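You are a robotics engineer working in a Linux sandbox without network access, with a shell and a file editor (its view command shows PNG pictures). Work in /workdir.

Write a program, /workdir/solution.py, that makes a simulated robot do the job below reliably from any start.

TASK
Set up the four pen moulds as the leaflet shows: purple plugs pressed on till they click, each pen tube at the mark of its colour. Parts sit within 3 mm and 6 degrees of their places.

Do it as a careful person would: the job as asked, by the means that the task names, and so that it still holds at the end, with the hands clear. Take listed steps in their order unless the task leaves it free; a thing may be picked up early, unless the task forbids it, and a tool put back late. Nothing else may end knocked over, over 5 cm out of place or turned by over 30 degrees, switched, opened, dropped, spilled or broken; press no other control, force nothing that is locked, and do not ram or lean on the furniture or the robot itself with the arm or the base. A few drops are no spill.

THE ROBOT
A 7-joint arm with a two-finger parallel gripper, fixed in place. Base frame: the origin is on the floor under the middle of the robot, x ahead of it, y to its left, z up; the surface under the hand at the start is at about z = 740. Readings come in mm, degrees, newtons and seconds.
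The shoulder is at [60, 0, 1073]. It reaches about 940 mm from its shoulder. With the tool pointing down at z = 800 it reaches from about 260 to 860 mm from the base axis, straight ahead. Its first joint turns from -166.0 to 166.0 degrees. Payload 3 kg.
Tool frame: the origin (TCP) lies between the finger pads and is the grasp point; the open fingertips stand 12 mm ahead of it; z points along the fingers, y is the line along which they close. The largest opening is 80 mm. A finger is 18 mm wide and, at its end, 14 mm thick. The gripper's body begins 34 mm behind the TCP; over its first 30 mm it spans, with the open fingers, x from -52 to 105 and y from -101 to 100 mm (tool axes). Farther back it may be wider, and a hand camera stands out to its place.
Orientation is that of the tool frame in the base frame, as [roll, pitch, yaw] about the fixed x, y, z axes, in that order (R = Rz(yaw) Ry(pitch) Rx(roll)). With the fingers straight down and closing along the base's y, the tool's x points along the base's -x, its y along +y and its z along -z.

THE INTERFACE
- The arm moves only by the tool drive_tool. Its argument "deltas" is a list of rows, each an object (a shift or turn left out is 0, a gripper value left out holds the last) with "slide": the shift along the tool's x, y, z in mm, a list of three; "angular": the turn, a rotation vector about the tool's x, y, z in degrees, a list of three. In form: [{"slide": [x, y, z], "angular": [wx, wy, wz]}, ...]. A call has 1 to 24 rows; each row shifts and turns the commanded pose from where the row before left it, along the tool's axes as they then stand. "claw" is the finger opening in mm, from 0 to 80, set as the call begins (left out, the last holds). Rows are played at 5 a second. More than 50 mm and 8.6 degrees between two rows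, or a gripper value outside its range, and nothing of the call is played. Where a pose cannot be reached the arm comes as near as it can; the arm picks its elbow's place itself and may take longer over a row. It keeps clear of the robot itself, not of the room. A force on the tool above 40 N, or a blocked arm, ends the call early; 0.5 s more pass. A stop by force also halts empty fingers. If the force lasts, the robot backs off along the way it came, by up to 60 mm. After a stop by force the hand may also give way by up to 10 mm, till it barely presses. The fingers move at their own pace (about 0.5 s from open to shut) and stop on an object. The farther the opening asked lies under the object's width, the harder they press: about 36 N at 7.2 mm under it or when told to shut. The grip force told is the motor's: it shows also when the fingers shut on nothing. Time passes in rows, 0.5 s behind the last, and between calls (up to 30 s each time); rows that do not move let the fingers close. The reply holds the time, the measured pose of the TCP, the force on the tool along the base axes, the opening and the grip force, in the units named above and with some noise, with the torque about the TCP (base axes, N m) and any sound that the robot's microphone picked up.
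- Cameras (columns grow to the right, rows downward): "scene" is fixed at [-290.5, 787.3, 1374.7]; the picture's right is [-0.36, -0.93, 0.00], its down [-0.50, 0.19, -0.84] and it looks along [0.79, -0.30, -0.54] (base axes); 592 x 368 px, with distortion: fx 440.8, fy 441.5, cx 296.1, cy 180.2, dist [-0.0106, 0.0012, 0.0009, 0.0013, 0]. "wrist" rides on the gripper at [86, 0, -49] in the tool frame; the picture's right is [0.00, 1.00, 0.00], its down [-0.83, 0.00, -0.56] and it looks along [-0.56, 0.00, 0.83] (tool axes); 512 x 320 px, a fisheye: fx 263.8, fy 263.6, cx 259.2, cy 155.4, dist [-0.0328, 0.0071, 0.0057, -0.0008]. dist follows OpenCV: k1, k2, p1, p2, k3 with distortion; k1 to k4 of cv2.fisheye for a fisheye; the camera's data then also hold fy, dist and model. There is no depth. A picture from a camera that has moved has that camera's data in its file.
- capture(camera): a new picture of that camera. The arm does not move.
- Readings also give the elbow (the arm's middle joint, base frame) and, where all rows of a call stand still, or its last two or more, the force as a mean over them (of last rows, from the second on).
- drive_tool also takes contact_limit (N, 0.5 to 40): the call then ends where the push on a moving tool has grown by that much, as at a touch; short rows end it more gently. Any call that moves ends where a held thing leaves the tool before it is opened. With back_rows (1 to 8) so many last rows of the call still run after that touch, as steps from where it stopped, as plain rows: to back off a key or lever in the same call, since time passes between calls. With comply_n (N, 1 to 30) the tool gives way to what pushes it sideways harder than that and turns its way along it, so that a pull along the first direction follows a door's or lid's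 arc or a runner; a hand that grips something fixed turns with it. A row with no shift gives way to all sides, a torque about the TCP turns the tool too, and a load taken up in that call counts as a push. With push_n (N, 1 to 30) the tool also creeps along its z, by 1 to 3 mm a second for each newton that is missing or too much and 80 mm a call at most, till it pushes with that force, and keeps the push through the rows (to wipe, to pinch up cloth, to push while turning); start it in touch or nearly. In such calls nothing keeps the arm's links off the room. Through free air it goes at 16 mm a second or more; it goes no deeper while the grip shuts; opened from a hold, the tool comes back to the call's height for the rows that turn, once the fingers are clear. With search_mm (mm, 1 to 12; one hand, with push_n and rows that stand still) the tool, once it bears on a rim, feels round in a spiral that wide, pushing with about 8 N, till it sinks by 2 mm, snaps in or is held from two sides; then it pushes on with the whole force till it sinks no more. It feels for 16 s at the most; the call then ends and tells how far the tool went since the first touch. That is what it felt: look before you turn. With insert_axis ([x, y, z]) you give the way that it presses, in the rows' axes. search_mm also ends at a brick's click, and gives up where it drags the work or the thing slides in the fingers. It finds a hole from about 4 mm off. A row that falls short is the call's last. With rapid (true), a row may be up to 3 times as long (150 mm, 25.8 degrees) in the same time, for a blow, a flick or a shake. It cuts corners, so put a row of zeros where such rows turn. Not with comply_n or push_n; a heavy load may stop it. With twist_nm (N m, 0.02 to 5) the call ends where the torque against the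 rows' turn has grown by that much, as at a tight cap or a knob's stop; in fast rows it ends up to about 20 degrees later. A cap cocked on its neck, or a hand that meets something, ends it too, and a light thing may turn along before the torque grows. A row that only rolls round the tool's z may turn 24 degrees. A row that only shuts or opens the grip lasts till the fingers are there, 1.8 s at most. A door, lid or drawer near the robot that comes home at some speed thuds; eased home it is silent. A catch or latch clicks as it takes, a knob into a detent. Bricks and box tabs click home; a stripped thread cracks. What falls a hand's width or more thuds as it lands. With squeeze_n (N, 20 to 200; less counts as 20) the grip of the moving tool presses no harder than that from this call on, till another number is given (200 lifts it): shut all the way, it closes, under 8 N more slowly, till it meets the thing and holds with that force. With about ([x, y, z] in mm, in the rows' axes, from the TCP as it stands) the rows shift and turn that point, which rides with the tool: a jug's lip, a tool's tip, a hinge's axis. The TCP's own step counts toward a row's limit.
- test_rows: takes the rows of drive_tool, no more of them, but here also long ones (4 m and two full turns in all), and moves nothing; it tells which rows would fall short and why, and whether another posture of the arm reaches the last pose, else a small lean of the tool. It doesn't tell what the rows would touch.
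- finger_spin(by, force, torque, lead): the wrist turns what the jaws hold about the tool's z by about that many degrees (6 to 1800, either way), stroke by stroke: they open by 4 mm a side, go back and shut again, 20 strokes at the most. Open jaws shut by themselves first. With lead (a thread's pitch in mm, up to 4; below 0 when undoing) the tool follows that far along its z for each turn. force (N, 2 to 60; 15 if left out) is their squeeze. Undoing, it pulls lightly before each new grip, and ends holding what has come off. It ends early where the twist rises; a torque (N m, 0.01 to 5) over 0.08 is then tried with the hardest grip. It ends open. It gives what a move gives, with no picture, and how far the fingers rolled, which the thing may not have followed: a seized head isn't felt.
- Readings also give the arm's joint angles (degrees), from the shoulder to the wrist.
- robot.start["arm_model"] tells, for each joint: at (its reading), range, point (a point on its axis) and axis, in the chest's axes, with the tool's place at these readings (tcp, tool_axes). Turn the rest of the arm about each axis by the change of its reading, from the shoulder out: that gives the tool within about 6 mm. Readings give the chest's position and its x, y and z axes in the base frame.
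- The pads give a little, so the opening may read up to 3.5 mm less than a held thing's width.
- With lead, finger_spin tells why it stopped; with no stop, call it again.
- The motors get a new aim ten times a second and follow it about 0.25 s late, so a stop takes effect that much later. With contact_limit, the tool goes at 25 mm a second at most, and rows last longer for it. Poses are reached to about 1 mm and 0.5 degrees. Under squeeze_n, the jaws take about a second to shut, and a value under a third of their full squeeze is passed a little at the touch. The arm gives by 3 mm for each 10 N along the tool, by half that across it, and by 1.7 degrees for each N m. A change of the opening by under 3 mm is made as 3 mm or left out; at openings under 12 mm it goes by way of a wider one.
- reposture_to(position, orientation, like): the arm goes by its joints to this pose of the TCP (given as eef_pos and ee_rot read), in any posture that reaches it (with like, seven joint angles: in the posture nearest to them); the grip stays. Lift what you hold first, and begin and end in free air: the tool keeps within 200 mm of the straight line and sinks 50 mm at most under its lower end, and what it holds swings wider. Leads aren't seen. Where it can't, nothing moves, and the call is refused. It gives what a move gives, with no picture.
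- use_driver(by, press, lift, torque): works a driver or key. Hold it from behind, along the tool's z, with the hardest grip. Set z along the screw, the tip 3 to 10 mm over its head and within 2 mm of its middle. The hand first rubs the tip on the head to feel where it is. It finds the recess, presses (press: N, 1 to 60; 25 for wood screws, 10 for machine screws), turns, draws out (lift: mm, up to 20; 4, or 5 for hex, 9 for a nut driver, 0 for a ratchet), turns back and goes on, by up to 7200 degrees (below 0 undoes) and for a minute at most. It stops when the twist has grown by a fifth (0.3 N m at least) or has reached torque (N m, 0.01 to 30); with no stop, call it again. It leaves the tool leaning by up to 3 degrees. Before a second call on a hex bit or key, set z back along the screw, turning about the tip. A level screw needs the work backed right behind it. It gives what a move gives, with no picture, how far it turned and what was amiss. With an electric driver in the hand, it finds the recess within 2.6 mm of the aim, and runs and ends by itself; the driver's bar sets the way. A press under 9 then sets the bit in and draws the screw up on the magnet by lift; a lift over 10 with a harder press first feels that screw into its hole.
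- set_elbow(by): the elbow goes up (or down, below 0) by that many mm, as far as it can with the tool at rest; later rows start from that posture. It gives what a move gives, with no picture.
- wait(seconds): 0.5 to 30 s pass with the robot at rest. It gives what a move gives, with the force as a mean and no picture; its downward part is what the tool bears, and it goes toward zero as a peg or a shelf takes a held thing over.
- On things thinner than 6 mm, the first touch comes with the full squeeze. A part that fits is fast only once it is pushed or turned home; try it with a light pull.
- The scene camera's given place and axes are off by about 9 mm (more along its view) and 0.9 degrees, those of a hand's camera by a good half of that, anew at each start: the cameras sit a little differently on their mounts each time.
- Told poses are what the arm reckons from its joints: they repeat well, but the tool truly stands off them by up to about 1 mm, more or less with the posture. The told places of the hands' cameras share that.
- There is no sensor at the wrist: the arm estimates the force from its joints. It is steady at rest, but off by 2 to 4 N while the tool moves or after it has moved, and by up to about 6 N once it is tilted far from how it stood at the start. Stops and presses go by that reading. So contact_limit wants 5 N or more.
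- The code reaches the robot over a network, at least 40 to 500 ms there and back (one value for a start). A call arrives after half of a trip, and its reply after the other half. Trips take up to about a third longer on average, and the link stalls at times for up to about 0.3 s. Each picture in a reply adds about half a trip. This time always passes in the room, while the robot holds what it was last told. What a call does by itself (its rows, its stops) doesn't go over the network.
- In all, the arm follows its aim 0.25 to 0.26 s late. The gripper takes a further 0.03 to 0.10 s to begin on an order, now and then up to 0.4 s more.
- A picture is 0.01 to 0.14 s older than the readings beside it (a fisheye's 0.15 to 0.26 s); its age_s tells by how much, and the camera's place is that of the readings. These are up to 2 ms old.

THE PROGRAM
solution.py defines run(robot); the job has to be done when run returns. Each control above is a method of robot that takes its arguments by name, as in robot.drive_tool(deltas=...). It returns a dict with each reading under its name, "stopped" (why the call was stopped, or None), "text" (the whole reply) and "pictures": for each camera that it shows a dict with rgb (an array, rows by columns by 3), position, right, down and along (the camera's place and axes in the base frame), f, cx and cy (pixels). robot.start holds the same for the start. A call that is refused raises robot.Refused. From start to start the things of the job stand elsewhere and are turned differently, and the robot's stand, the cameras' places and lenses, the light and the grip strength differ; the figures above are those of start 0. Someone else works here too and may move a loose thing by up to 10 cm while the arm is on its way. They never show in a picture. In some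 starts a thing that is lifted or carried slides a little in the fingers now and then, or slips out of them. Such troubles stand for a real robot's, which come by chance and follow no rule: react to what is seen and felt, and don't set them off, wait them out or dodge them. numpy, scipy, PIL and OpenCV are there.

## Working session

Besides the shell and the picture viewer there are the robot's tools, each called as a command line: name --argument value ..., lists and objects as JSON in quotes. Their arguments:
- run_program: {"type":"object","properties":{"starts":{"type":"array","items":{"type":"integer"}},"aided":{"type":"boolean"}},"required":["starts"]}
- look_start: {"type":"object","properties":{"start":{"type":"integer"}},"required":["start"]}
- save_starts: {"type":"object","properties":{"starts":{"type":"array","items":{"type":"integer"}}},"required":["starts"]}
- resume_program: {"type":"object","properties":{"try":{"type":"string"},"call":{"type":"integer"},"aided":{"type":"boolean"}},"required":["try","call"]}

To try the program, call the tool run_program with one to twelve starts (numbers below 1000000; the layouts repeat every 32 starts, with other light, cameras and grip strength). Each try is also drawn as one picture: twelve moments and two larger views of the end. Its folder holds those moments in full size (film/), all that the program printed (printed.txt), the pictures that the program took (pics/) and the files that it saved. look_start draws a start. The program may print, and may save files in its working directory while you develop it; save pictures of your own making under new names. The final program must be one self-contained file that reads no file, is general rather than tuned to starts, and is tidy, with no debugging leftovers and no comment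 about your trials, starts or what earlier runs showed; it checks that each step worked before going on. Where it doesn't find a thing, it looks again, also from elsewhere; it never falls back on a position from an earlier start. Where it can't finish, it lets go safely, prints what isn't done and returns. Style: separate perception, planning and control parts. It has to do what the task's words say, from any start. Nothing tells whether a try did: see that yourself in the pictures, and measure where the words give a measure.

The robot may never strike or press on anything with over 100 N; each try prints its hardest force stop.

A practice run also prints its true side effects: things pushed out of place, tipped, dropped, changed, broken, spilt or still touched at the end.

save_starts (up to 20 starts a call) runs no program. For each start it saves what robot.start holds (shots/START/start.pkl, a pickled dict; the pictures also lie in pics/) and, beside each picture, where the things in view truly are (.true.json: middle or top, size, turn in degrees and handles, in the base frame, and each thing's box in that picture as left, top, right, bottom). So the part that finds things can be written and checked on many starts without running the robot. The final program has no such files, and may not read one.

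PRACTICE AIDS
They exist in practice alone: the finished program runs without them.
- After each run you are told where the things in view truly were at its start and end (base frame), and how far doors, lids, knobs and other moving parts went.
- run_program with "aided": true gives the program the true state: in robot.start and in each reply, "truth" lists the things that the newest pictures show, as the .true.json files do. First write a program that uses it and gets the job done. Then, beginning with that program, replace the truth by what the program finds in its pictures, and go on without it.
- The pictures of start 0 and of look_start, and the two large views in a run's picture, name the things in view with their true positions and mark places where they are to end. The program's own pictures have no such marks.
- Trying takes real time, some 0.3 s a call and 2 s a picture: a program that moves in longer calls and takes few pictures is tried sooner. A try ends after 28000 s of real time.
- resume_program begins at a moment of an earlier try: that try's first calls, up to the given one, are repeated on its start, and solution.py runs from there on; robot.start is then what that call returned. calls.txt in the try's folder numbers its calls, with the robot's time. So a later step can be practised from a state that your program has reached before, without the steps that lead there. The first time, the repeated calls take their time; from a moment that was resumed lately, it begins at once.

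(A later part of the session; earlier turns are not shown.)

```bash
cd /workdir; cat src/k_job.py; cat src/i_look.py
```

```text
# ======================================================================================================
# The job
# ======================================================================================================

MOST_STEPS = 120
MOST_SETBACKS = 8       # in a row, with nothing mounted in between


class Job:
    def __init__(self, robot):
        self.planner = Planner(Kinematics(robot.start))
        self.arm = Arm(robot, self.planner)
        self.lookout = Lookout(self.arm, self.planner)
        self.hand = Hand(self.arm, self.planner, self.lookout)
        self.part, self.reviewed = None, 0

    @property
    def scene(self):
        return self.planner.scene

    def work(self):
        setbacks = 0
        for _ in range(MOST_STEPS):
            try:
                if self.scene is None:
                    self.lookout.find_scene()
                elif self.part:
                    self.recover()
                elif self.reviewed < self.scene.layers():
                    self.review()
                elif self.reviewed == len(ORDER):
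                    return
                elif self.step(ORDER[self.reviewed]):
                    setbacks = 0
            except Trouble as trouble:
                print(f"Setback: {trouble}.")
                self.planner.failures.append(self.arm.pose)
                setbacks += 1
                if setbacks > MOST_SETBACKS:
                    return

    def step(self, kind):
        """Mount one part of a sort, or prepare for that. True if a part was mounted."""
        parts = [part for part in self.scene.loose() if part.kind == kind]
        task = self.planner.next_task(parts, self.arm.pose if self.hand.studied else None)
        unsure = [part for part in parts if not part.seen_near]
        if unsure and (task is None or task.station is None):
            if min([self.lookout.locate(part) for part in unsure]) < LEAST_SCORE:
                self.lookout.survey()
                raise Trouble(f"a {kind} is not where it was")
            return False
        if task is None:
            self.lookout.survey()
            raise Trouble(f"no {kind} could be taken")
        self.part = task.part
        if isinstance(task, Nudge):
            self.hand.nudge(task)
        elif not self.hand.take(task):
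            self.part = None
        elif task.station is None:
            self.hand.set_down(task.part, task.place)
        else:
            self.hand.mount(task.part, task.station)
            self.confirm(task.part)
        return task.part.station is not None

    def confirm(self, part):
        """See or else feel that a mounted part is on its seat, and put it right if it stands high."""
        self.part = part
        height = self.lookout.inspect(part)
        if (height is None or height > SEATED and part.kind != "plug") and not self.hand.reseat(part, height or 0.0):
            part.station = None
            raise Trouble(f"the {part} has not stayed at its place")
        self.part = None

    def review(self):
        """Check a whole step of the leaflet before the next one is begun."""
        for part in self.lookout.doubtful([part for part in self.scene.mounted() if part.kind == ORDER[self.reviewed]]):
            self.confirm(part)
        self.reviewed += 1

    def recover(self):
        """Put down what is held, and find out where the base and the part last handled have got to."""
        self.arm.rise()
        if self.arm.grip:
            self.hand.set_down(self.part)
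        part, self.part = self.part, None
        if part.station is None and self.lookout.locate(part) < SURE_SCORE:
            self.lookout.survey()

    def finish(self):
        """Let go, take the hand clear and tell what is left undone."""
        for action in (lambda: self.hand.set_down(self.part), self.hand.let_go):
            with contextlib.suppress(Trouble):
                if self.arm.grip:
                    action()
        with contextlib.suppress(Trouble):
            self.arm.rise()
        left = [f"{COLOURS[station]} mould: {kind}" for kind in ORDER for station in range(4)
                if self.scene is None or kind not in self.scene.stack(station)]
        print("Not done: " + "; ".join(left) if left else "All four moulds are set up.")


def run(robot):
    job = Job(robot)
    job.work()
    job.finish()


# ======================================================================================================
# Control: looking about
# ======================================================================================================

# Poses of the tool over the board: x, y, z, heading and lean.
NEAR_ROW = [(-150, y, 220, 0, -15) for y in (400, 200, 0, -200, -400)]
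FAR_ROW = [(60, -370, 225, 0, -12), (20, -280, 210, -80, 0), (60, -160, 225, 0, -12), (60, 60, 225, 0, -12),
           (60, 300, 225, 0, -12), (0, 320, 210, 80, 0)]
SIDE_ROWS = [(-110, y, 210, heading, 0) for heading, ys in ((60, (380, 140, -100, -340)), (-60, (-380, -140, 100, 340)))
             for y in ys]

# Views of a point: heading from the robot's bearing to it, lean and the camera's distance.
ALL_ROUND = [(110, 0, 220), (90, -25, 220), (50, 10, 230), (0, -25, 210), (0, 15, 250), (-50, 10, 230),
             (-80, -25, 220), (-90, 0, 220)]
THREE_SIDES = [(55, 0, 230), (0, -15, 230), (-55, 0, 230)]
TWO_SIDES = [(35, 10, 200), (-35, 10, 200)]


class Lookout:
    """Carries the hand's camera about and keeps the scene up to date."""

    def __init__(self, arm, planner):
        self.arm, self.planner = arm, planner

    @property
    def scene(self):
        return self.planner.scene

    def tour(self, poses, **options):
        """A picture from each pose, beginning at the nearer end."""
        stops = self.planner.viewpoints(poses, self.arm.outline)
        if stops and np.abs(stops[-1][1] - self.arm.joints).sum() < np.abs(stops[0][1] - self.arm.joints).sum():
            stops.reverse()
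        views = []
        for pose, joints in stops:
            try:
                self.arm.travel(pose, joints, **options)
            except Trouble:
                continue
            views.append(self.arm.look())
        if not views:
            raise Trouble("there is nowhere to look from")
        return views

    def sweep(self, board, stops):
        return self.tour([Pose(board.to_world(stop[:3]), hand_axes(board.heading + stop[3], stop[4]))
                          for stop in stops], claw=80)

    def circle(self, point, angles, **options):
        bearing = np.degrees(np.arctan2(point[1], point[0]))
        return self.tour([self.arm.looking_at(point, bearing + heading, lean, distance)
                          for heading, lean, distance in angles], **options)

    def find_scene(self):
        """Find the board, the base and the parts, and calibrate the hand's camera on the way."""
        height = TABLE_HEIGHT + BOARD_HEIGHT
        board = find_board([View(self.arm.robot.capture(camera="scene")["pictures"]["scene"], Calibration())], height)
        views = self.sweep(board, NEAR_ROW)
        views += self.sweep(find_board(views, height), FAR_ROW)
        board = find_board(views, height)
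        base = find_base(board, views)
        if base is None:
            raise Trouble("the base is not to be seen")
        base, fit = calibrate(base, self.circle(base.p, ALL_ROUND), views)
        if fit.support < BASE_SUPPORT:
            self.arm.calibration = Calibration()
            raise Trouble("the base is not seen clearly")
        self.planner.scene = Scene(fit_board(board, views)[0], base, views)
        self._take_stock(views)

    def survey(self):
        """Look over the whole work place again."""
        views = self.sweep(self.scene.board, NEAR_ROW + FAR_ROW)
        self.scene.board = fit_board(self.scene.board, views, (3, 3, 0, 0, 0, 0.5), (6, 3, 2))[0]
        self.check_base(views)
        self._take_stock(views)

    def _take_stock(self, views):
        """Find all loose parts; where one is missing or unclear, look from the sides as well."""
        scene = self.scene
        mounted, loose = scene.mounted(), find_all_loose(scene, views)
        if len(mounted) + sum(part.score > SURE_SCORE for part in loose) < 4 * len(ORDER):
            scene.parts = mounted + loose
            scene.map_clutter(views)
            views = views + self.sweep(scene.board, SIDE_ROWS)
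            loose = find_all_loose(scene, views)
        scene.parts = mounted + loose
        scene.map_clutter(views)

    def check_base(self, views):
        """Follow the base where it has rocked or shifted; search for it where it is gone."""
        scene = self.scene
        base, fit = refit_base(scene, scene.base, views)
        if fit.support < BASE_SUPPORT:
            views = self.circle(scene.base.p, THREE_SIDES)
            base = find_base(scene.board, views)
            if base is not None:
                scene.move_base(base)
                base, fit = refit_base(scene, base, self.circle(base.p, THREE_SIDES), 2.5)
        if fit.support < BASE_SUPPORT:
            raise Trouble("the base is not to be seen")
        scene.move_base(base)

    def locate(self, part):
        """Look for a loose part around its last place, from several sides. Gives the score of what is found."""
        scene = self.scene
        views = self.circle(np.r_[part.pose.p[:2], scene.board.p[2]], THREE_SIDES, claw=80)
        pose, score = find_again(scene, views, part, 130.0)
        if score > LEAST_SCORE:
            part.pose, part.score, part.seen_near = pose, score, True
        return score

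    def inspect(self, part):
        """How far above its seat a mounted part stands; None if it is not there."""
        height = height_over_seat(self.scene, [self.arm.look()], part)
        for angles in (TWO_SIDES, THREE_SIDES):
            if height is not None and height < SEATED:
                break
            views = self.circle(part.pose.p, angles)
            self.check_base(views)
            height = height_over_seat(self.scene, views, part)
        return height

    def doubtful(self, parts):
        """Those of the mounted parts that a look round the base does not show on their seats."""
        views = self.circle(self.scene.base.p + 40 * UP, THREE_SIDES, claw=80)
        self.check_base(views)
        heights = [height_over_seat(self.scene, views, part) for part in parts]
        return [part for part, height in zip(parts, heights) if height is None or height > SEATED]
```

```bash
cd /workdir; cat src/a_geometry.py src/c_shapes.py src/d1_fit.py src/d4_seat.py
```

```text
"""Assemble four pen moulds: plugs, tubes, stoppers and sleeves, in the leaflet's order.

Lengths are in mm, in the robot's base frame. The file has five parts: geometry, perception, planning,
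control and the job itself.
"""
import contextlib
import functools
import itertools
from dataclasses import dataclass, field

import cv2
import numpy as np
from scipy import ndimage, optimize, spatial
from scipy.spatial.transform import Rotation

# ======================================================================================================
# Geometry
# ======================================================================================================

UP = np.array([0.0, 0.0, 1.0])


def unit(v):
    v = np.asarray(v, float)
    return v / (np.linalg.norm(v, axis=-1, keepdims=True) + 1e-12)


def turn(rotvec_deg):
    return Rotation.from_rotvec(np.radians(rotvec_deg)).as_matrix()


def rotvec_of(matrix):
    return np.degrees(Rotation.from_matrix(matrix).as_rotvec())


def angle_between(a, b):
    return float(np.degrees(np.arccos(np.clip(unit(a) @ unit(b), -1, 1))))


def frame_along(axis):
    """A rotation whose z is `axis`: the shortest turn from upright."""
    x, y, z = unit(axis)
    if z < -0.9999:
        return np.diag([1.0, -1.0, -1.0])
    k = 1 / (1 + z)
    return np.array([[1 - k * x * x, -k * x * y, x], [-k * x * y, 1 - k * y * y, y], [-x, -y, z]])


def hand_axes(heading, lean=0.0):
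    """Tool axes with the fingers down, the camera looking toward `heading`, the fingers leaning that way."""
    return turn([0, 0, heading]) @ turn([0, -lean, 0]) @ np.diag([-1.0, 1.0, -1.0])


@dataclass
class Pose:
    p: np.ndarray
    R: np.ndarray

    def to_world(self, local):
        return np.asarray(local) @ self.R.T + self.p

    def to_local(self, world):
        return (np.asarray(world) - self.p) @ self.R

    def shifted(self, delta):
        return Pose(self.p + delta, self.R)

    def nudged(self, x):
        """Shifted by x[:3] and turned by x[3:6] (degrees), both in its own axes."""
        return Pose(self.p + self.R @ x[:3], self.R @ turn(x[3:6]))

    def toward(self, other, share):
        return Pose(self.p + share * (other.p - self.p), self.R @ turn(share * rotvec_of(self.R.T @ other.R)))

    def laid_on(self, other):
        """Moved to the other's place, and turned the shortest way till its z lies along the other's."""
        return Pose(other.p, self.R @ frame_along(other.axis @ self.R))

    def apart(self, other):
        """The distance and the angle to another pose."""
        return np.linalg.norm(other.p - self.p), np.linalg.norm(rotvec_of(self.R.T @ other.R))

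    def near(self, other, distance, angle):
        return bool((np.array(self.apart(other)) < (distance, angle)).all())

    def inverse(self):
        return Pose(-self.p @ self.R, self.R.T)

    def __matmul__(self, other):
        return Pose(self.to_world(other.p), self.R @ other.R)

    @property
    def axis(self):
        return self.R[:, 2]

    @property
    def heading(self):
        return float(np.degrees(np.arctan2(self.R[1, 0], self.R[0, 0])))


def box_corners(low, high):
    return np.array(list(itertools.product(*zip(low, high))), float)


# ======================================================================================================
# Perception: what the things look like
# ======================================================================================================

class Shape:
    """A turned part. `profile` lists (radius, height) from the foot up; the origin is at half height."""

    def __init__(self, profile, bore=0.0, clear=False):
        self.radii, heights = np.array(profile, float).T
        self.length = heights[-1]
        self.heights = heights - self.length / 2
        self.half = self.length / 2
        self.radius = self.radii.max()
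        self.bore, self.clear = bore, clear
        around = np.radians(np.arange(0, 360, 45) + 22.5)
        rims = list(zip(self.radii, self.heights))
        rims += [(self.radius_at(z), z) for z in np.arange(8 - self.half, self.half, 8)]
        self.feelers = np.array([(r * np.cos(a), r * np.sin(a), z) for r, z in rims for a in around - around[0]])
        self.probes = np.array([((self.radius_at(z) - 1.5) * np.cos(a), (self.radius_at(z) - 1.5) * np.sin(a), z)
                                for z in np.linspace(-0.9, 0.9, 4) * self.half for a in around])
        self.skin = self.surface(8.0)

    def radius_at(self, z):
        return np.interp(z, self.heights + np.arange(len(self.heights)) * 1e-6, self.radii, left=-1, right=-1)

    def contour(self, pose, eye, full=True, spacing=1.6):
        """Points and tangents of the edges seen from `eye`; with `full`, also which of them show."""
        cx, cy, cz = pose.to_local(eye)
        bearing, away = np.arctan2(cy, cx), np.hypot(cx, cy) + 1e-6
        points, tangents, always = [], [], []
        rims = [(r, z, self.clear) for r, z in zip(self.radii, self.heights)]
        rims += [(self.bore, z, self.clear or z * cz > 0) for z in (-self.half, self.half) if self.bore]
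        for r, z, shown in rims:
            a = bearing + np.linspace(0, 2 * np.pi, int(2 * np.pi * r / spacing), endpoint=False)
            points.append(np.stack([r * np.cos(a), r * np.sin(a), np.full_like(a, z)], 1))
            tangents.append(np.stack([-np.sin(a), np.cos(a), 0 * a], 1))
            always.append(np.full(len(a), shown))
        for i, side in itertools.product(np.flatnonzero(np.diff(self.heights) > 1), (-1, 1)):
            rise = self.heights[i + 1] - self.heights[i]
            slope = (self.radii[i + 1] - self.radii[i]) / rise
            up = np.linspace(0, rise, int(rise / spacing) + 2)[1:-1]
            a = bearing + side * np.arccos(np.clip((self.radii[i] + slope * (cz - self.heights[i])) / away, -1, 1))
            r = self.radii[i] + slope * up
            points.append(np.stack([r * np.cos(a), r * np.sin(a), self.heights[i] + up], 1))
            tangents.append(np.tile([slope * np.cos(a), slope * np.sin(a), 1], (len(up), 1)))
            always.append(np.full(len(up), self.clear))
        points, seen = np.vstack(points), np.concatenate(always)
        if full and not self.clear:
            reach = np.geomspace(0.7, max(self.length, 2 * self.radius), 16)
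            rays = points[:, None] + np.r_[-reach, reach][:, None] * unit(points - (cx, cy, cz))[:, None]
            seen |= ~self.holds(rays, -0.08).any(1)
        return pose.to_world(points), np.vstack(tangents) @ pose.R.T, seen

    def holds(self, local, margin=0.0):
        z = local[..., 2]
        radius = self.radius_at(np.clip(z, -self.half + 1e-3, self.half - 1e-3))
        return (np.abs(z) < self.half + margin) & (np.hypot(local[..., 0], local[..., 1]) < radius + margin)

    def surface(self, spacing=3.0):
        """Points all over the outside."""
        rings = [(self.radius_at(z), z) for z in np.arange(-self.half + 0.01, self.half, spacing)]
        rings += list(zip(self.radii, self.heights))
        rings += [(r, self.heights[end]) for end in (0, -1) for r in np.arange(0.1, self.radii[end], spacing)]
        return np.array([(r * np.cos(a), r * np.sin(a), z) for r, z in rings
                         for a in np.linspace(0, 2 * np.pi, int(2 * np.pi * r / spacing) + 1, endpoint=False)])


SHAPES = {
    "plug": Shape([(17, 0), (17, 11.5), (12, 11.5), (12, 18), (10.5, 20), (5.2, 20), (5.2, 30.5), (3.6, 34)]),
    "tube": Shape([(7.5, 0), (7.5, 60)], bore=5.5),
    "stopper": Shape([(3.2, 0), (5.2, 4.3), (5.2, 11.8), (7.5, 11.8), (7.5, 25)]),
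    "sleeve": Shape([(14.8, 0), (14.8, 80)], bore=12.4, clear=True),
}
PIN = Shape([(4.5, 0), (4.5, 6.5), (3.3, 8)])
STOPPER_HEAD = Shape([(7.5, 0), (7.5, 13.2)])
ORDER = ("plug", "tube", "stopper", "sleeve")
SEAT = {"plug": 0.0, "tube": 20.0, "stopper": 68.5, "sleeve": 11.4}     # of the foot, above the base's top
ENTRY = {"plug": 8.0, "tube": 14.0, "stopper": 11.8, "sleeve": 82.5}    # how far it slides down to that seat
COLOURS = ("red", "yellow", "green", "blue")

# The base, about the middle of its top face, with the red mark toward -x.
BASE_HALF = np.array([130.0, 45.0])
BASE_HEIGHT = 22.0
STATION_X = np.array([-93.0, -31.0, 31.0, 93.0])
MARK_Y, MARK_HALF, PIN_Y = -33.4, np.array([19.8, 7.0]), 8.0

TABLE_HEIGHT = 740.0

# The fingers, in the tool's frame.
FINGERTIP, PAD_BACK, FINGER_HALF = 12.0, -5.0, 9.0

# The work board, about the middle of its top face, with x across it and away from the robot.
BOARD_HALF = np.array([100.0, 420.0])
BOARD_HEIGHT = FIXTURE_HEIGHT = 12.0
ELBOW_ROOM = 165.0      # how far past the board's ends the arm may go
WORK_AREA = ((-320, -580), (300, 620))

# Behind the board the leaflet stands, leaning back, between flat piles of stock.
LEAFLET_HALF, LEAFLET_HEIGHT, LEAFLET_SLOPE, PILE_HEIGHT = 210.0, 265.0, 2.0, 45.0


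def rectangle_edges(middle, half, counts, sunk):
    """Points and tangents round a level rectangle, whose softened edges show a little below its face."""
    points, tangents = [], []
    for axis, side in itertools.product((0, 1), (-1, 1)):
        edge = np.full((counts[axis], 3), -sunk)
        edge[:, axis] = middle[axis] + np.linspace(-1, 1, counts[axis]) * (half[axis] - 3)
        edge[:, 1 - axis] = middle[1 - axis] + side * half[1 - axis]
        points.append(edge)
        tangents.append(np.tile(np.eye(3)[axis], (len(edge), 1)))
    return np.vstack(points), np.vstack(tangents)


BASE_EDGES = [np.vstack(lines) for lines in zip(
    rectangle_edges((0, 0), BASE_HALF - 0.45, (20, 8), 1.2),
    *(rectangle_edges((x, MARK_Y), MARK_HALF, (8, 4), 0.4) for x in STATION_X))]


# ======================================================================================================
# Perception: exact poses
# ======================================================================================================

def silhouette(view, parts, grow=1.5):
    """The pixels that the parts cover."""
    mask = np.zeros(view.clear.shape, np.uint8)
    for part in parts:
        if view.camera.to_local(part.pose.p)[2] > 0:
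            points = part.shape.skin
            hull = cv2.convexHull(view.project(part.pose.to_world(points + grow * unit(points))).astype(np.int32))
            cv2.fillConvexPoly(mask, hull, 1)
    return mask > 0


def fit_part(shape, pose, views, sigmas=(3, 3, 3, 5, 5), reaches=(4, 3, 2, 1.5)):
    """Refine a part's pose on the pictures' edges. `sigmas` are in its own axes: shifts, then tilts."""
    def contour(x, view, full):
        return shape.contour(pose.nudged(np.r_[x, 0]), view.camera.p, full)

    fit = fit_edges(contour, views, sigmas, reaches, contrast=0.015 if shape.clear else 0.03,
                    smooth=5 if shape.clear else 0)
    return pose.nudged(np.r_[fit.x, 0]), fit


def fit_base(base, views, sigmas=(4, 4, 2, 2, 2, 3), reaches=(6, 4, 3, 2, 2), parts=(), calibrate=False):
    """Refine the base's pose on its marks and rim, where `parts` do not hide them; with `calibrate`, the
    camera's mount along with it."""
    seen = {view: view.sample(silhouette(view, parts, 3.0).astype(np.float32),
                              view.project(base.to_world(BASE_EDGES[0]))) < 0.5 for view in views}

    def contour(x, view, full):
        pose = base.nudged(x[:6])
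        return pose.to_world(BASE_EDGES[0]), BASE_EDGES[1] @ pose.R.T, seen[view]

    def camera_of(x, view):
        return view.told.nudged(view.calibration.mount + x[6:]) if calibrate else view.camera

    fit = fit_edges(contour, views, list(sigmas) + [5, 5, 8, 1, 1, 1] * calibrate, reaches, camera_of)
    return base.nudged(fit.x[:6]), fit


def fit_held(shape, held, view, squash):
    """Refine where a part sits in the hand; `held` is its pose in the tool's frame, `squash` the share of its
    width that the fingers leave it."""
    eye = view.tool.to_local(view.camera.p)

    def contour(x, view, full):
        points, tangents, seen = shape.contour(held.nudged(np.r_[x[:3], 0, x[3], 0]), eye, full, 1.2)
        scale = (1, squash + x[4] / 10, 1)
        return view.tool.to_world(points * scale), (tangents * scale) @ view.tool.R.T, seen

    fit = fit_edges(contour, [view], (1.5, 0.3, 3, 3, 0.6), (8, 5, 3, 2), contrast=0.015 if shape.clear else 0.03,
                    smooth=5 if shape.clear else 0)
    return held.nudged(np.r_[fit.x[:3], 0, fit.x[3], 0]), fit


def slide_in_hand(shape, held, view, squash):
    """How far a held part has slid toward its foot; None if it has swung round or is not to be seen."""
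    pose, fit = fit_held(shape, held, view, squash)
    support = fit.support + (0.08 if shape.clear else 0.04)
    for slide in np.arange(3, 31, 3) if support < 0.85 else ():
        other, fit = fit_held(shape, held.shifted(-slide * held.axis), view, squash)
        if slide < 0.7 * shape.half + 6 and fit.count > 20 and fit.support > support:
            pose, support = other, fit.support
    ends = np.outer((-shape.half, shape.half), UP)
    sight = unit(held.to_world(ends) - view.tool.to_local(view.camera.p))

    def as_seen(shifts):
        """One picture tells little about depth."""
        return (shifts - 0.8 * sight * (shifts * sight).sum(1, keepdims=True))[:, ::2].ravel()

    moved, per_mm = as_seen(pose.to_world(ends) - held.to_world(ends)), as_seen(np.tile(-held.axis, (2, 1)))
    slide = moved @ per_mm / (per_mm @ per_mm + 0.1)
    least = 0.42 if abs(slide) < 4 else 0.55 if shape.clear else 0.75
    if support < least or np.linalg.norm(moved - slide * per_mm) > 3.5:
        return None
    return slide if abs(slide) > 2.5 else 0.0


# ======================================================================================================
# Perception: the moulds
# ======================================================================================================

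BASE_SUPPORT = 0.72
SEATED = 2.0        # how far above its seat a part may be seen


def showing(scene, kind, station):
    """The shape and pose of what shows of a mounted part."""
    seat = scene.seat(kind, station)
    if kind != "stopper":
        return SHAPES[kind], seat
    return STOPPER_HEAD, seat.shifted((SHAPES[kind].half - STOPPER_HEAD.half) * seat.axis)


def follow_base(scene, view):
    """Correct the base's place on the board by one picture. False if the picture does not show it there."""
    base, fit = fit_base(scene.base, [view], (1, 1, 0, 0, 0, 0.3), (5, 3, 2), scene.parts)
    if fit.count >= 30 and fit.support > BASE_SUPPORT:
        scene.move_base(base)
        return True
    return fit.count < 30


def refit_base(scene, base, views, slack=1.0):
    """The best of several fits, since the base's rim and its marks run close together."""
    fits = [fit_base(base.shifted(aside * base.R[:, 1]), views, slack * np.array([2, 2, 1, 1, 1, 1]),
                     (5 * slack, 3 * slack, 3, 2, 2), scene.parts) for aside in (0, -4, 4)]
    return max(fits, key=lambda item: item[1].support)


def paint_share(views, shape, pose, layer):
    """How much of a part's middle shows in one of the paints."""
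    points = pose.to_world(shape.probes * (0.7, 0.7, 1))
    values = np.concatenate([view.sample(paints(view), view.project(points))[view.sees(points), layer]
                             for view in views])
    return values.mean() if len(values) else 0.0


def height_over_seat(scene, views, part):
    """How far above its seat a mounted part stands; None if the pictures do not show it."""
    shape, seat = showing(scene, part.kind, part.station)
    least, found = (0.52 if shape.clear else 0.65) + 0.1 * (len(views) == 1), []
    for height in (0, 4, 8):
        pose, fit = fit_part(shape, seat.shifted(height * seat.axis), views, (0.8, 0.8, 1, 1.2, 1.2), (3, 2, 1.5))
        score = fit.support
        if shape.clear:
            score += rim_score(scene, views, pose)
        elif part.kind != "stopper":
            score += 0.5 * paint_share(views, shape, pose, part.layer)
        if fit.count > 30 and score > least and (pose.p - seat.p) @ seat.axis > -2.5:
            found.append((score - 0.01 * height, (pose.p - seat.p) @ seat.axis))
    return max(found)[1] if found else None
```

```bash
cd /workdir; cat src/h_arm.py; cat dbg.py; cat build.py; cat lg.sh; cat ed.py
```

```text
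# ======================================================================================================
# Control: the arm
# ======================================================================================================

TOUCH = 6.0         # N: the least push that the arm can tell from its own friction
EMPTY_GAP = 3.5


class Trouble(Exception):
    """A step did not work; the job looks again and decides what to do."""


class Arm:
    """Drives the tool to poses in the base frame and keeps the latest readings."""

    def __init__(self, robot, planner):
        self.robot, self.planner, self.calibration = robot, planner, Calibration()
        self.grip, self.clicks = None, 0
        self._read(robot.start)
        self.aim = self.pose
        self.camera = self.pose.inverse() @ View(robot.start["pictures"]["wrist"], self.calibration).told

    def _read(self, reply):
        self.pose = Pose(np.array(reply["eef_pos"], float),
                         Rotation.from_euler("xyz", reply["ee_rot"], degrees=True).as_matrix())
        self.force = np.array(reply["wrist_force"], float)
        self.gap = float(reply["finger_gap"])
        self.joints = np.array(reply["joint angles"], float)
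        self.elbow = np.array(reply["elbow"], float)
        self.stopped = reply.get("stopped")
        self.clicks += any(line.startswith("heard") and ("snap" in line or "click" in line)
                           for line in reply["text"].splitlines())
        if self.grip and self.gap < EMPTY_GAP:
            self.grip, self.aim = None, self.pose
            raise Trouble("the part has slipped out of the fingers")

    def _call(self, control, **arguments):
        try:
            self._read(control(**arguments))
        except self.robot.Refused as refusal:
            raise Trouble("the arm finds no way there") from refusal

    @property
    def outline(self):
        return self.grip.outline if self.grip else hand_points(0.0, 80.0)

    def _rows(self, poses, pace):
        rows, last = [], self.aim
        for pose in poses:
            count = int(max(np.array(last.apart(pose)) / (pace, 8.0))) + 1
            stops = [last.toward(pose, i / count) for i in range(count + 1)]
            rows += [({"slide": a.to_local(b.p).tolist(), "angular": rotvec_of(a.R.T @ b.R).tolist()}, b)
                     for a, b in zip(stops, stops[1:])]
            last = pose
        return rows

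    def move(self, *poses, pace=45.0, still=0, **options):
        """Drive through the poses, `pace` mm a row at most. False if the robot stopped early."""
        poses = poses or (self.aim,)
        rows = self._rows(poses, pace) + [({"slide": [0, 0, 0]}, poses[-1])] * still
        for i in range(0, len(rows), 24):
            deltas, stops = zip(*rows[i:i + 24])
            self._call(self.robot.drive_tool, deltas=list(deltas), **options)
            if self.stopped:
                self.aim = self._stopping_place((self.aim,) + stops)
                return False
            self.aim = stops[-1]
        return True

    def _stopping_place(self, stops):
        """After a stop the robot aims at the place on its way that the tool has got to."""
        places = []
        for a, b in zip(stops, stops[1:]):
            way = b.p - a.p
            places.append(a.toward(b, np.clip((self.pose.p - a.p) @ way / (way @ way + 1e-9), -10, 1)))
        place = min(places, key=lambda place: sum(place.apart(self.pose)))
        return place if place.near(self.pose, 3.0, 2.0) else self.pose

    def feel(self, goal, pace=2.0):
        """Creep toward a pose till something is touched. True if it got there."""
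        return self.move(goal, pace=pace, contact_limit=TOUCH)

    def lower(self, goal):
        """Go to a pose near things, where nothing should be in the way."""
        if not self.move(goal, pace=10.0, contact_limit=1.5 * TOUCH):
            raise Trouble("the hand was stopped on its way down")

    def settle(self, goal):
        """Like `lower`, but making up for what the arm falls short by."""
        self.lower(goal)
        for _ in range(2):
            if not self.pose.near(goal, 1.0, 0.9):
                self.aim = self.aim.toward(self.pose, 0.7)
                self.move(goal, pace=5.0, still=1)
        if not self.pose.near(goal, 3.0, 2.0):
            raise Trouble("the arm does not reach")

    def push(self, axis, depth, most, idle):
        """Push against `axis` in small steps, giving way sideways, till the tool is `depth` lower, the force
        has grown from `idle` by `most`, or something clicks."""
        end, clicks = self.pose.p @ axis - depth, self.clicks
        for _ in range(int(depth / 2 + most / 4) + 2):
            force = self.force - idle
            if self.clicks > clicks or force @ axis > most or self.pose.p @ axis < end:
                break
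            side = force - (force @ axis) * axis
            give = 0.12 * side * (np.linalg.norm(side) > 4)
            if not self.move(self.aim.shifted(give - 2 * axis), still=2):
                break

    def ease_off(self, axis):
        """Stop pushing, without moving the tool."""
        ahead = (self.pose.p - self.aim.p) @ axis
        if ahead > 1.5:
            self.move(self.aim.shifted(ahead * axis), pace=5.0)

    def rise(self):
        """Go straight up to travelling height."""
        if not self.pose.near(self.aim, 3.0, 2.0):
            self.aim = self.pose
        top = self.planner.raised(self.aim, self.outline, self.joints)
        height = top.p[2] - self.aim.p[2]
        if height > 2:
            self.move(*(self.aim.shifted(min(z, height) * UP) for z in (4, 10, 20, 35, height)), pace=25.0)

    def travel(self, goal, joints, **options):
        """Go up and across to a pose at travelling height, in about that posture."""
        self.rise()
        self.move(*self.planner.route(self.joints, joints, self.outline), goal, pace=25.0 if self.grip else 45.0, **options)
        if not self.pose.near(goal, 4.0, 3.0):
            self._reposture(goal, joints)
        sag = self.planner.kinematics.forward(joints)[2][0, 3, 2] - self.elbow[2]
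        if sag > 30:
            self._call(self.robot.set_elbow, by=float(sag))
        self.aim = self.aim.toward(self.pose, 0.25 if self.pose.near(goal, 1.5, 1.0) else 1.0)

    def _reposture(self, goal, joints):
        self.aim = self.pose
        self.move(self.planner.raised(self.aim, self.outline).shifted(60 * UP))
        self._call(self.robot.reposture_to, position=(goal.p + 60 * UP).tolist(), like=joints.tolist(),
                   orientation=Rotation.from_matrix(goal.R).as_euler("xyz", degrees=True).tolist())
        self.aim = self.pose
        if not self.move(goal):
            raise Trouble("the arm does not reach")

    def close_on(self, grip):
        """Shut the fingers. True if they hold something of the grip's width."""
        self.move(claw=0, still=3)
        self.grip = grip if grip.least_gap < self.gap < grip.width + 2 else None
        return self.grip is not None

    def open_to(self, opening):
        self.grip = None
        self.move(claw=float(opening), still=2)

    def looking_at(self, point, heading, lean, distance):
        """The pose of the tool from which the hand's camera has a point in the middle of its picture."""
        R = hand_axes(heading, lean)
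        return Pose(point - R @ (self.camera.p + distance * self.camera.axis), R)

    def look(self):
        """A picture from the hand's camera, with the arm at rest."""
        self._call(self.robot.wait, seconds=0.5)
        return View(self.robot.capture(camera="wrist")["pictures"]["wrist"], self.calibration, self.pose, self.gap)
import pickle, time, traceback
_L=open('log.txt','w'); _V=[]; _S={}
np.set_printoptions(precision=1,suppress=True,linewidth=200)
def note(*a):
    print('%5.0f'%_S.get('t',0),'c%d'%_S.get('calls',0),*a,file=_L,flush=True)
def _wrap(owner,name,after=None,before=None):
    f=getattr(owner,name) if owner else globals()[name]
    def g(*a,**k):
        if before: before(*a,**k)
        r=f(*a,**k)
        if after: after(r,*a,**k)
        return r
    if owner: setattr(owner,name,g)
    else: globals()[name]=g
class _Rob:
    def __init__(s,r): s.r=r; s.start=r.start; s.Refused=r.Refused
    def __getattr__(s,n):
        def f(**k):
            _S['calls']=_S.get('calls',0)+1
            x=getattr(s.r,n)(**k); _S['t']=x.get('time_s',_S.get('t',0))
            if n=='capture': _S['pic']=x['pictures']; _S['truth']=x.get('truth')
            if n=='reposture_to': note('REPOSTURE')
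            if n=='set_elbow': note('   elbow',round(k['by']),np.array(x['joint angles']).round())
            if x.get('stopped') and 'as much as was asked' not in x['stopped']: note('   stopped:',x['stopped'][:250],x.get('wrist_force'),x.get('finger_gap'))
            for l in x['text'].splitlines():
                if l.startswith('heard'): note('   ',l,x.get('wrist_force'))
            return x
        return f
NAME={'plug':'foot plug','tube':'pen tube','stopper':'top stopper','sleeve':'clear sleeve'}
def _true(kind,p):
    T=[t for t in _S.get('truth') or [] if t['name']==NAME[kind]]
    if not T: return ''
    t=min(T,key=lambda t:np.linalg.norm(t['centre']-p)); return 'err %s tilt %s'%(p-t['centre'],t['tilt'])
def _inhand(S,h,v):
    kind=[k for k in SHAPES if SHAPES[k] is S][0]; w=v.tool@h
    T=[t for t in _S.get('truth') or [] if t['name']==NAME[kind]]
    if not T: return ''
    t=min(T,key=lambda t:np.linalg.norm(t['centre']-w.p)); e=v.tool.to_local(np.array(t['centre'],float))-h.p; a=angle_between(w.axis,UP)
    da=min(abs(t['tilt']-a),abs(180-t['tilt']-a))
    if np.linalg.norm(e)>45: return kind
    return '%s true %s tilt %d/%d %s'%(kind,e,t['tilt'],a,'OFF' if np.linalg.norm(e)>3 or da>4 else '')
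def _snap(sc): return sc and dict(board=(sc.board.p,sc.board.R),base=(sc.base.p,sc.base.R),parts=[(p.kind,p.colour,p.station,p.pose.p,p.pose.R) for p in sc.parts],blocks=np.packbits(sc.blocks),fixtures=np.packbits(sc.fixtures))
def _look(v,arm):
    pic=dict(_S['pic']['wrist']); v.n=len(_V); g=arm.grip
    _V.append(dict(name=traceback.extract_stack()[-3].name,pic=pic,p=arm.pose.p,R=arm.pose.R,gap=arm.gap,q=arm.joints,truth=_S['truth'],grip=g and (g.kind,g.held.p,g.held.R,g.width),scene=_snap(arm.planner.scene),call=_S['calls']))
_wrap(Arm,'look',_look)
def _trav(r,arm,goal,j,**k):
    d=np.abs(arm.joints-j).max()
    if d>35: note('   posture',j.round(),arm.joints.round())
_wrap(Arm,'travel',_trav)
_wrap(Arm,'settle',lambda r,arm,g,*a:note('   settle',arm.pose.p-g.p,'aim',arm.aim.p-g.p))
_wrap(Arm,'feel',lambda r,arm,g,**k:note('   feel',arm.pose.p-g.p,'F',arm.force,'ang %.1f'%arm.pose.apart(g)[1]))
_wrap(Arm,'push',lambda r,arm,ax,d,m,idle:note('   push went %.1f'%((_S['p0']-arm.pose.p)@ax),'side',(arm.pose.p-_S['p0'])[:2],'F',arm.force-idle),lambda arm,*a:_S.update(p0=arm.pose.p))
_wrap(Arm,'close_on',lambda r,arm,g:note('   gap',arm.gap))
_lean=lambda r:angle_between(r.pose.axis,-UP)
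_wrap(Planner,'next_task',lambda T,P,parts,near:note('TASK',T and ('NUDGE %s by %s cost %.1f'%(T.part,T.shift,T.cost)) if isinstance(T,Nudge) or T is None else '%s tilt %d at %s r%d -> %s slant %d lean %d/%d cost %.1f+%.1f+%.1f open %d'%(T.part,T.part.tilt,P.scene.board.to_local(T.part.pose.p)[:2].round(),np.hypot(*T.part.pose.p[:2]),T.station,T.grip.slant,_lean(T.pick),_lean(T.place),T.grip.cost,T.pick.cost,T.place.cost,T.pick.opening)))
_wrap(None,'find_again',lambda r,sc,V,part,*a:note('   again v%d'%V[-1].n,part,'%.2f'%r[1],r[0].p-part.pose.p,'tilt %.0f'%angle_between(r[0].axis,UP),_true(part.kind,r[0].p)))
_wrap(None,'slide_in_hand',lambda r,S,h,v,q:note('   held v%d'%v.n,r and 'SLID %.1f'%r if r is not None else 'SWUNG','gap',v.gap,_inhand(S,h,v)))
_wrap(None,'fit_base',lambda r,B,V,*a,**k:note('   base v%d'%V[-1].n,r[1].x[:6],'%.2f'%r[1].support,r[1].count))
_wrap(None,'height_over_seat',lambda r,sc,V,p:note('   height v%d'%V[-1].n,p.kind,p.station,r if r is None else round(r,1),len(V)))
_wrap(None,'find_all_loose',lambda r,sc,V:note('STOCK v%d'%V[-1].n,' '.join('%s%.2f'%(p.kind[:2],p.score) for p in r)))
_wrap(Hand,'reseat',before=lambda h,p,x:note('RESEAT',p,x))
_ti=Trouble.__init__
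def _tinit(s,m): note('TROUBLE',m); _ti(s,m)
Trouble.__init__=_tinit
_run=run
def run(robot):
    t=time.time(); _J=[]
    _wrap(Job,'work',before=lambda j:_J.append(j))
    try: _run(_Rob(robot))
    except Exception: note(traceback.format_exc()); print(traceback.format_exc()[-600:])
    finally:
        c=_J[0].arm.calibration
        pickle.dump(dict(views=_V,start=robot.start,cal=(c.mount,c.white)),open('data.pkl','wb'))
        print('real %.0fs cpu %.0fs sim %.0fs calls %d pics %d'%(time.time()-t,time.process_time(),_S.get('t',0),_S['calls'],len(_V)))
import glob,sys
src=''.join(open(f).read() for f in sorted(glob.glob('/workdir/src/*.py')))
for f in sys.argv[1:]: src+='\n\n'+open(f).read()
open('/workdir/solution.py','w').write(src)
compile(src,'solution.py','exec')
#!/bin/bash
# lg.sh run from to : log lines by sim time
awk -v a=${2:-0} -v b=${3:-99999} '$1>=a && $1<=b' runs/$1/log.txt | grep -v "posture\|settle" | cut -c1-${4:-170}
def sub(f,a,b,n=1):
    f='/workdir/src/'+f if not f.startswith('/') else f
    s=open(f).read(); assert s.count(a)>=1,(f,a); assert n==0 or s.count(a)==n,(f,a,s.count(a)); open(f,'w').write(s.replace(a,b))
def block(f,a,b,new):
    f='/workdir/src/'+f; s=open(f).read(); i=s.index(a); j=s.index(b,i) if b else len(s); open(f,'w').write(s[:i]+new+s[j:])
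```

```bash
cd /workdir; grep -n "TASK\|RESEAT\|TROUBLE" runs/025_start54/log.txt | cut -c1-150 | tail -30; ./lg.sh 025_start54 900 2000 140 | tail -90
```

```text
97:  454 c238 TASK red tube tilt 0 at [-20. 400.] r640 -> 0 slant 0 lean 0/0 cost 0.0+0.0+-0.0 open 25
110:  506 c263 TASK yellow tube tilt 89 at [-84. 450.] r603 -> 1 slant -59 lean 30/60 cost 0.0+0.2+0.9 open 25
145:  629 c329 TASK stopper tilt 0 at [-71.  75.] r550 -> 0 slant 0 lean 0/0 cost 0.1+0.0+-0.0 open 25
175:  733 c394 RESEAT stopper 0.0
177:  746 c400 TASK stopper tilt 0 at [82. 57.] r704 -> 1 slant 0 lean 0/0 cost 0.1+0.0+-0.0 open 25
230:  912 c513 RESEAT stopper 0.0
232:  925 c519 TASK stopper tilt 0 at [ -59. -279.] r708 -> 2 slant 0 lean 0/0 cost 0.1+0.0+-0.0 open 25
301: 1131 c662 RESEAT stopper 0.0
303: 1144 c668 TASK stopper tilt 0 at [-108. -352.] r721 -> 3 slant 0 lean 0/0 cost 0.1+0.2+-0.0 open 25
333: 1255 c737 RESEAT stopper 0.0
345: 1307 c769 RESEAT stopper 0.0
352: 1347 c792 RESEAT stopper 0.0
364: 1411 c832 RESEAT stopper 0.0
366: 1423 c838 TASK sleeve tilt 0 at [  97. -247.] r820 -> 0 slant 0 lean 0/0 cost 0.0+0.0+-0.0 open 39
392: 1523 c897 RESEAT sleeve 0.0
394: 1538 c903 TASK sleeve tilt 0 at [  40. -384.] r852 -> 1 slant -15 lean 15/14 cost 0.0+0.1+0.0 open 39
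420: 1642 c965 RESEAT sleeve 0.0
422: 1658 c971 TASK sleeve tilt 89 at [-158. -328.] r669 -> 2 slant -45 lean 45/44 cost 0.0+0.4+0.6 open 39
448: 1773 c1033 RESEAT sleeve 0.0
450: 1788 c1039 TASK sleeve tilt 89 at [-153. -398.] r725 -> 3 slant -45 lean 45/44 cost 0.0+0.4+0.4 open 39
476: 1900 c1100 RESEAT sleeve 0.0
488: 1954 c1132 RESEAT sleeve 0.0
495: 1996 c1155 RESEAT sleeve 0.0
502: 2037 c1178 RESEAT sleeve 0.0
509: 2076 c1201 RESEAT sleeve 0.0
510: 2086 c1204 TROUBLE the hand was stopped on its way down
521: 2127 c1231 RESEAT sleeve 0.0
528: 2170 c1254 RESEAT sleeve 0.0
535: 2211 c1277 RESEAT sleeve 0.0
542: 2252 c1300 RESEAT sleeve 0.0
 1538 c903 TASK sleeve tilt 0 at [  40. -384.] r852 -> 1 slant -15 lean 15/14 cost 0.0+0.1+0.0 open 39
 1550 c909    again v158 sleeve 1.28 [0.3 0.1 0. ] tilt 0 err [-0.3  1.2 -1.2] tilt 0
 1557 c912    feel [-0.7 -0.4 -0.6] F [ 0.4 -2.1  0.3] ang 0.2
 1559 c913    gap 28.4
 1568 c917    held v159 0.0 gap 28.4 sleeve true [-0.6 -0.2 -0.9] tilt 0/0 
 1568 c917    base v159 [-0.2 -0.3  0.   0.   0.  -0. ] 0.69 70
 1572 c920    held v160 0.0 gap 28.4 sleeve true [-0.6 -1.3 -0.6] tilt 0/0 
 1572 c920    base v160 [ 0.1  0.   0.   0.   0.  -0.1] 0.68 70
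 1574 c921    feel [-0.5 -1.   0. ] F [ 1.1 -1.1  0. ] ang 0.3
 1580 c924    feel [ 0.4 -0.5 69.1] F [ 0.5 -1.1 -0.1] ang 0.3
 1585 c928    push went 0.5 side [ 0.3 -0.1] F [-1.4 -0.2 13.4]
 1589 c931    feel [-0.4  0.4 -0.1] F [ 1.4 -0.9 -0.6] ang 0.3
 1599 c934    feel [ 0.6 -0.2  9.3] F [ 1.6 -1.1  1. ] ang 0.3
 1603 c937    push went 0.2 side [ 0.5 -0.5] F [-2.6  0.8 12.4]
 1606 c940    feel [ 0.3  0.2 -0.2] F [0.5 0.5 0.6] ang 0.3
 1609 c942    feel [0.4 0.1 8.9] F [ 0.3 -2.   0.5] ang 0.3
 1613 c945    push went 0.1 side [ 0.4 -0.4] F [-2.7 -1.  11. ]
 1619 c950    height v161 sleeve 1 None 1
 1629 c956    base v163 [-0.2 -0.  -0.1 -0.4 -0.2 -0. ] 0.63 264
 1629 c956    height v163 sleeve 1 None 2
 1642 c965    base v166 [0.3 0.3 0.3 0.4 0.1 0. ] 0.66 434
 1642 c965    height v166 sleeve 1 None 3
 1642 c965 RESEAT sleeve 0.0
 1654 c969    gap 28.4
 1658 c971 TASK sleeve tilt 89 at [-158. -328.] r669 -> 2 slant -45 lean 45/44 cost 0.0+0.4+0.6 open 39
 1675 c978    again v168 sleeve 0.68 [ 0.   1.4 -0.2] tilt 90 err [-0.5  1.7 -1.5] tilt 90
 1682 c981    feel [-0.1 -0.1 -1.1] F [ 2.6 -1.4 -0.3] ang 0.3
 1684 c982    gap 28.6
 1698 c987    held v169 0.0 gap 28.6 sleeve true [ 0.6 -0.2 -1.7] tilt 1/0 
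 1698 c987    base v169 [-0.1 -0.3  0.   0.   0.   0. ] 0.62 11
 1701 c990    held v170 0.0 gap 28.6 sleeve true [ 0.5 -0.1 -1.6] tilt 1/0 
 1701 c990    base v170 [-0.6 -0.8  0.   0.   0.  -0. ] 0.79 32
 1703 c991    feel [ 0.1 -0.6  0.5] F [ 0.7 -0.5  0.3] ang 0.6
 1707 c993    feel [ 0.8 -0.9 69.8] F [-0.3 -0.3  0.9] ang 0.5
 1712 c996    push went 0.3 side [0.3 0. ] F [-1.5 -0.2 14.8]
 1715 c999    feel [ 0.9 -0.3 -0.4] F [ 0.7 -0.3  0.2] ang 0.6
 1719 c1002    feel [ 0.2 -0.4 69.8] F [ 0.3 -0.8  1.1] ang 0.3
 1724 c1005    push went 0.5 side [ 1.  -0.8] F [-1.8  0.5 13.9]
 1727 c1008    feel [-0.3 -0.4  0.2] F [ 0.2 -0.5  0.6] ang 0.3
 1737 c1011    feel [-0.9  0.1  6.7] F [-0.6 -0.5  1.8] ang 0.3
 1741 c1014    push went 5.9 side [0.2 0.2] F [-1.1  0.5  0.9]
 1746 c1018    height v171 sleeve 2 None 1
 1759 c1024    base v173 [ 0.5  0.8 -0.2  0.2 -0.1 -0.1] 0.65 302
 1759 c1024    height v173 sleeve 2 None 2
 1773 c1033    base v176 [-0.   0.   0.2  0.2 -0.1  0. ] 0.65 455
 1773 c1033    height v176 sleeve 2 None 3
 1773 c1033 RESEAT sleeve 0.0
 1784 c1037    gap 29.2
 1788 c1039 TASK sleeve tilt 89 at [-153. -398.] r725 -> 3 slant -45 lean 45/44 cost 0.0+0.4+0.4 open 39
 1806 c1046    again v178 sleeve 0.73 [ 0.1 -1.3 -0.3] tilt 90 err [ 0.4  0.8 -1.3] tilt 90
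 1812 c1048    feel [-0.9 -0.2 -1. ] F [ 2.2 -0.3  0.7] ang 0.2
 1814 c1049    gap 29.0
 1826 c1054    held v179 0.0 gap 29.0 sleeve true [-0.1 -0.3 -1. ] tilt 0/0 
 1826 c1054    base v179 [-0.6  0.1  0.   0.   0.  -0.1] 0.63 66
 1830 c1057    held v180 0.0 gap 29.0 sleeve true [-0.7 -0.4 -1.1] tilt 1/0 
 1830 c1057    base v180 [ 0.3 -0.1  0.   0.   0.  -0. ] 0.70 76
 1832 c1058    feel [-0.4  0.3 -0.2] F [ 1.4 -0.9 -1.1] ang 0.5
 1843 c1061    feel [-0.4  0.5  9.2] F [ 1.  -0.1  0.3] ang 0.4
 1847 c1064    push went 0.8 side [-0.1  0.1] F [-1.5  2.4 13.5]
 1851 c1067    feel [ 0.   0.2 -0.5] F [ 1.7 -1.7 -1.3] ang 0.5
 1854 c1069    feel [-0.2  0.3  9.1] F [ 1.5 -1.5 -0.2] ang 0.5
 1858 c1072    push went 0.8 side [-0.5 -0.3] F [-2.4  2.6 14.8]
 1861 c1075    feel [-0.3  0.9 -0.8] F [ 2.4 -1.5 -1.5] ang 0.5
 1864 c1077    feel [-0.7  0.5  8.9] F [ 2.  -1.2  0. ] ang 0.5
 1868 c1080    push went 0.3 side [ 0.3 -0.1] F [-1.1  2.6 15.4]
 1875 c1085    height v181 sleeve 3 None 1
 1887 c1091    base v183 [ 0.6  0.1  0.  -0.2  0.1  0.1] 0.64 300
 1887 c1091    height v183 sleeve 3 None 2
 1900 c1100    base v186 [-0.1 -0.1  0.   0.1 -0.   0. ] 0.65 420
 1900 c1100    height v186 sleeve 3 None 3
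 1900 c1100 RESEAT sleeve 0.0
 1912 c1104    gap 29.2
 1929 c1115    base v189 [-0.3  0.2  0.2  0.   0.1  0. ] 0.67 456
 1929 c1115    height v189 sleeve 1 None 3
 1929 c1115    height v189 sleeve 2 None 3
 1929 c1115    height v189 sleeve 3 None 3
 1929 c1115    height v189 sleeve 0 None 3
 1931 c1117    height v190 sleeve 1 None 1
 1941 c1123    base v192 [ 0.1 -0.2 -0.1  0.1 -0.1 -0.1] 0.62 264
 1941 c1123    height v192 sleeve 1 None 2
 1954 c1132    base v195 [ 0.1  0.1 -0.   0.4  0.2  0.1] 0.65 434
 1954 c1132    height v195 sleeve 1 None 3
 1954 c1132 RESEAT sleeve 0.0
 1968 c1136    gap 28.3
 1973 c1140    height v196 sleeve 2 None 1
 1983 c1146    base v198 [-0.1 -0.   0.2  0.  -0.2 -0.1] 0.62 302
 1983 c1146    height v198 sleeve 2 None 2
 1996 c1155    base v201 [ 0.1  0.  -0.1 -0.1  0.   0.1] 0.67 455
 1996 c1155    height v201 sleeve 2 None 3
 1996 c1155 RESEAT sleeve 0.0
```

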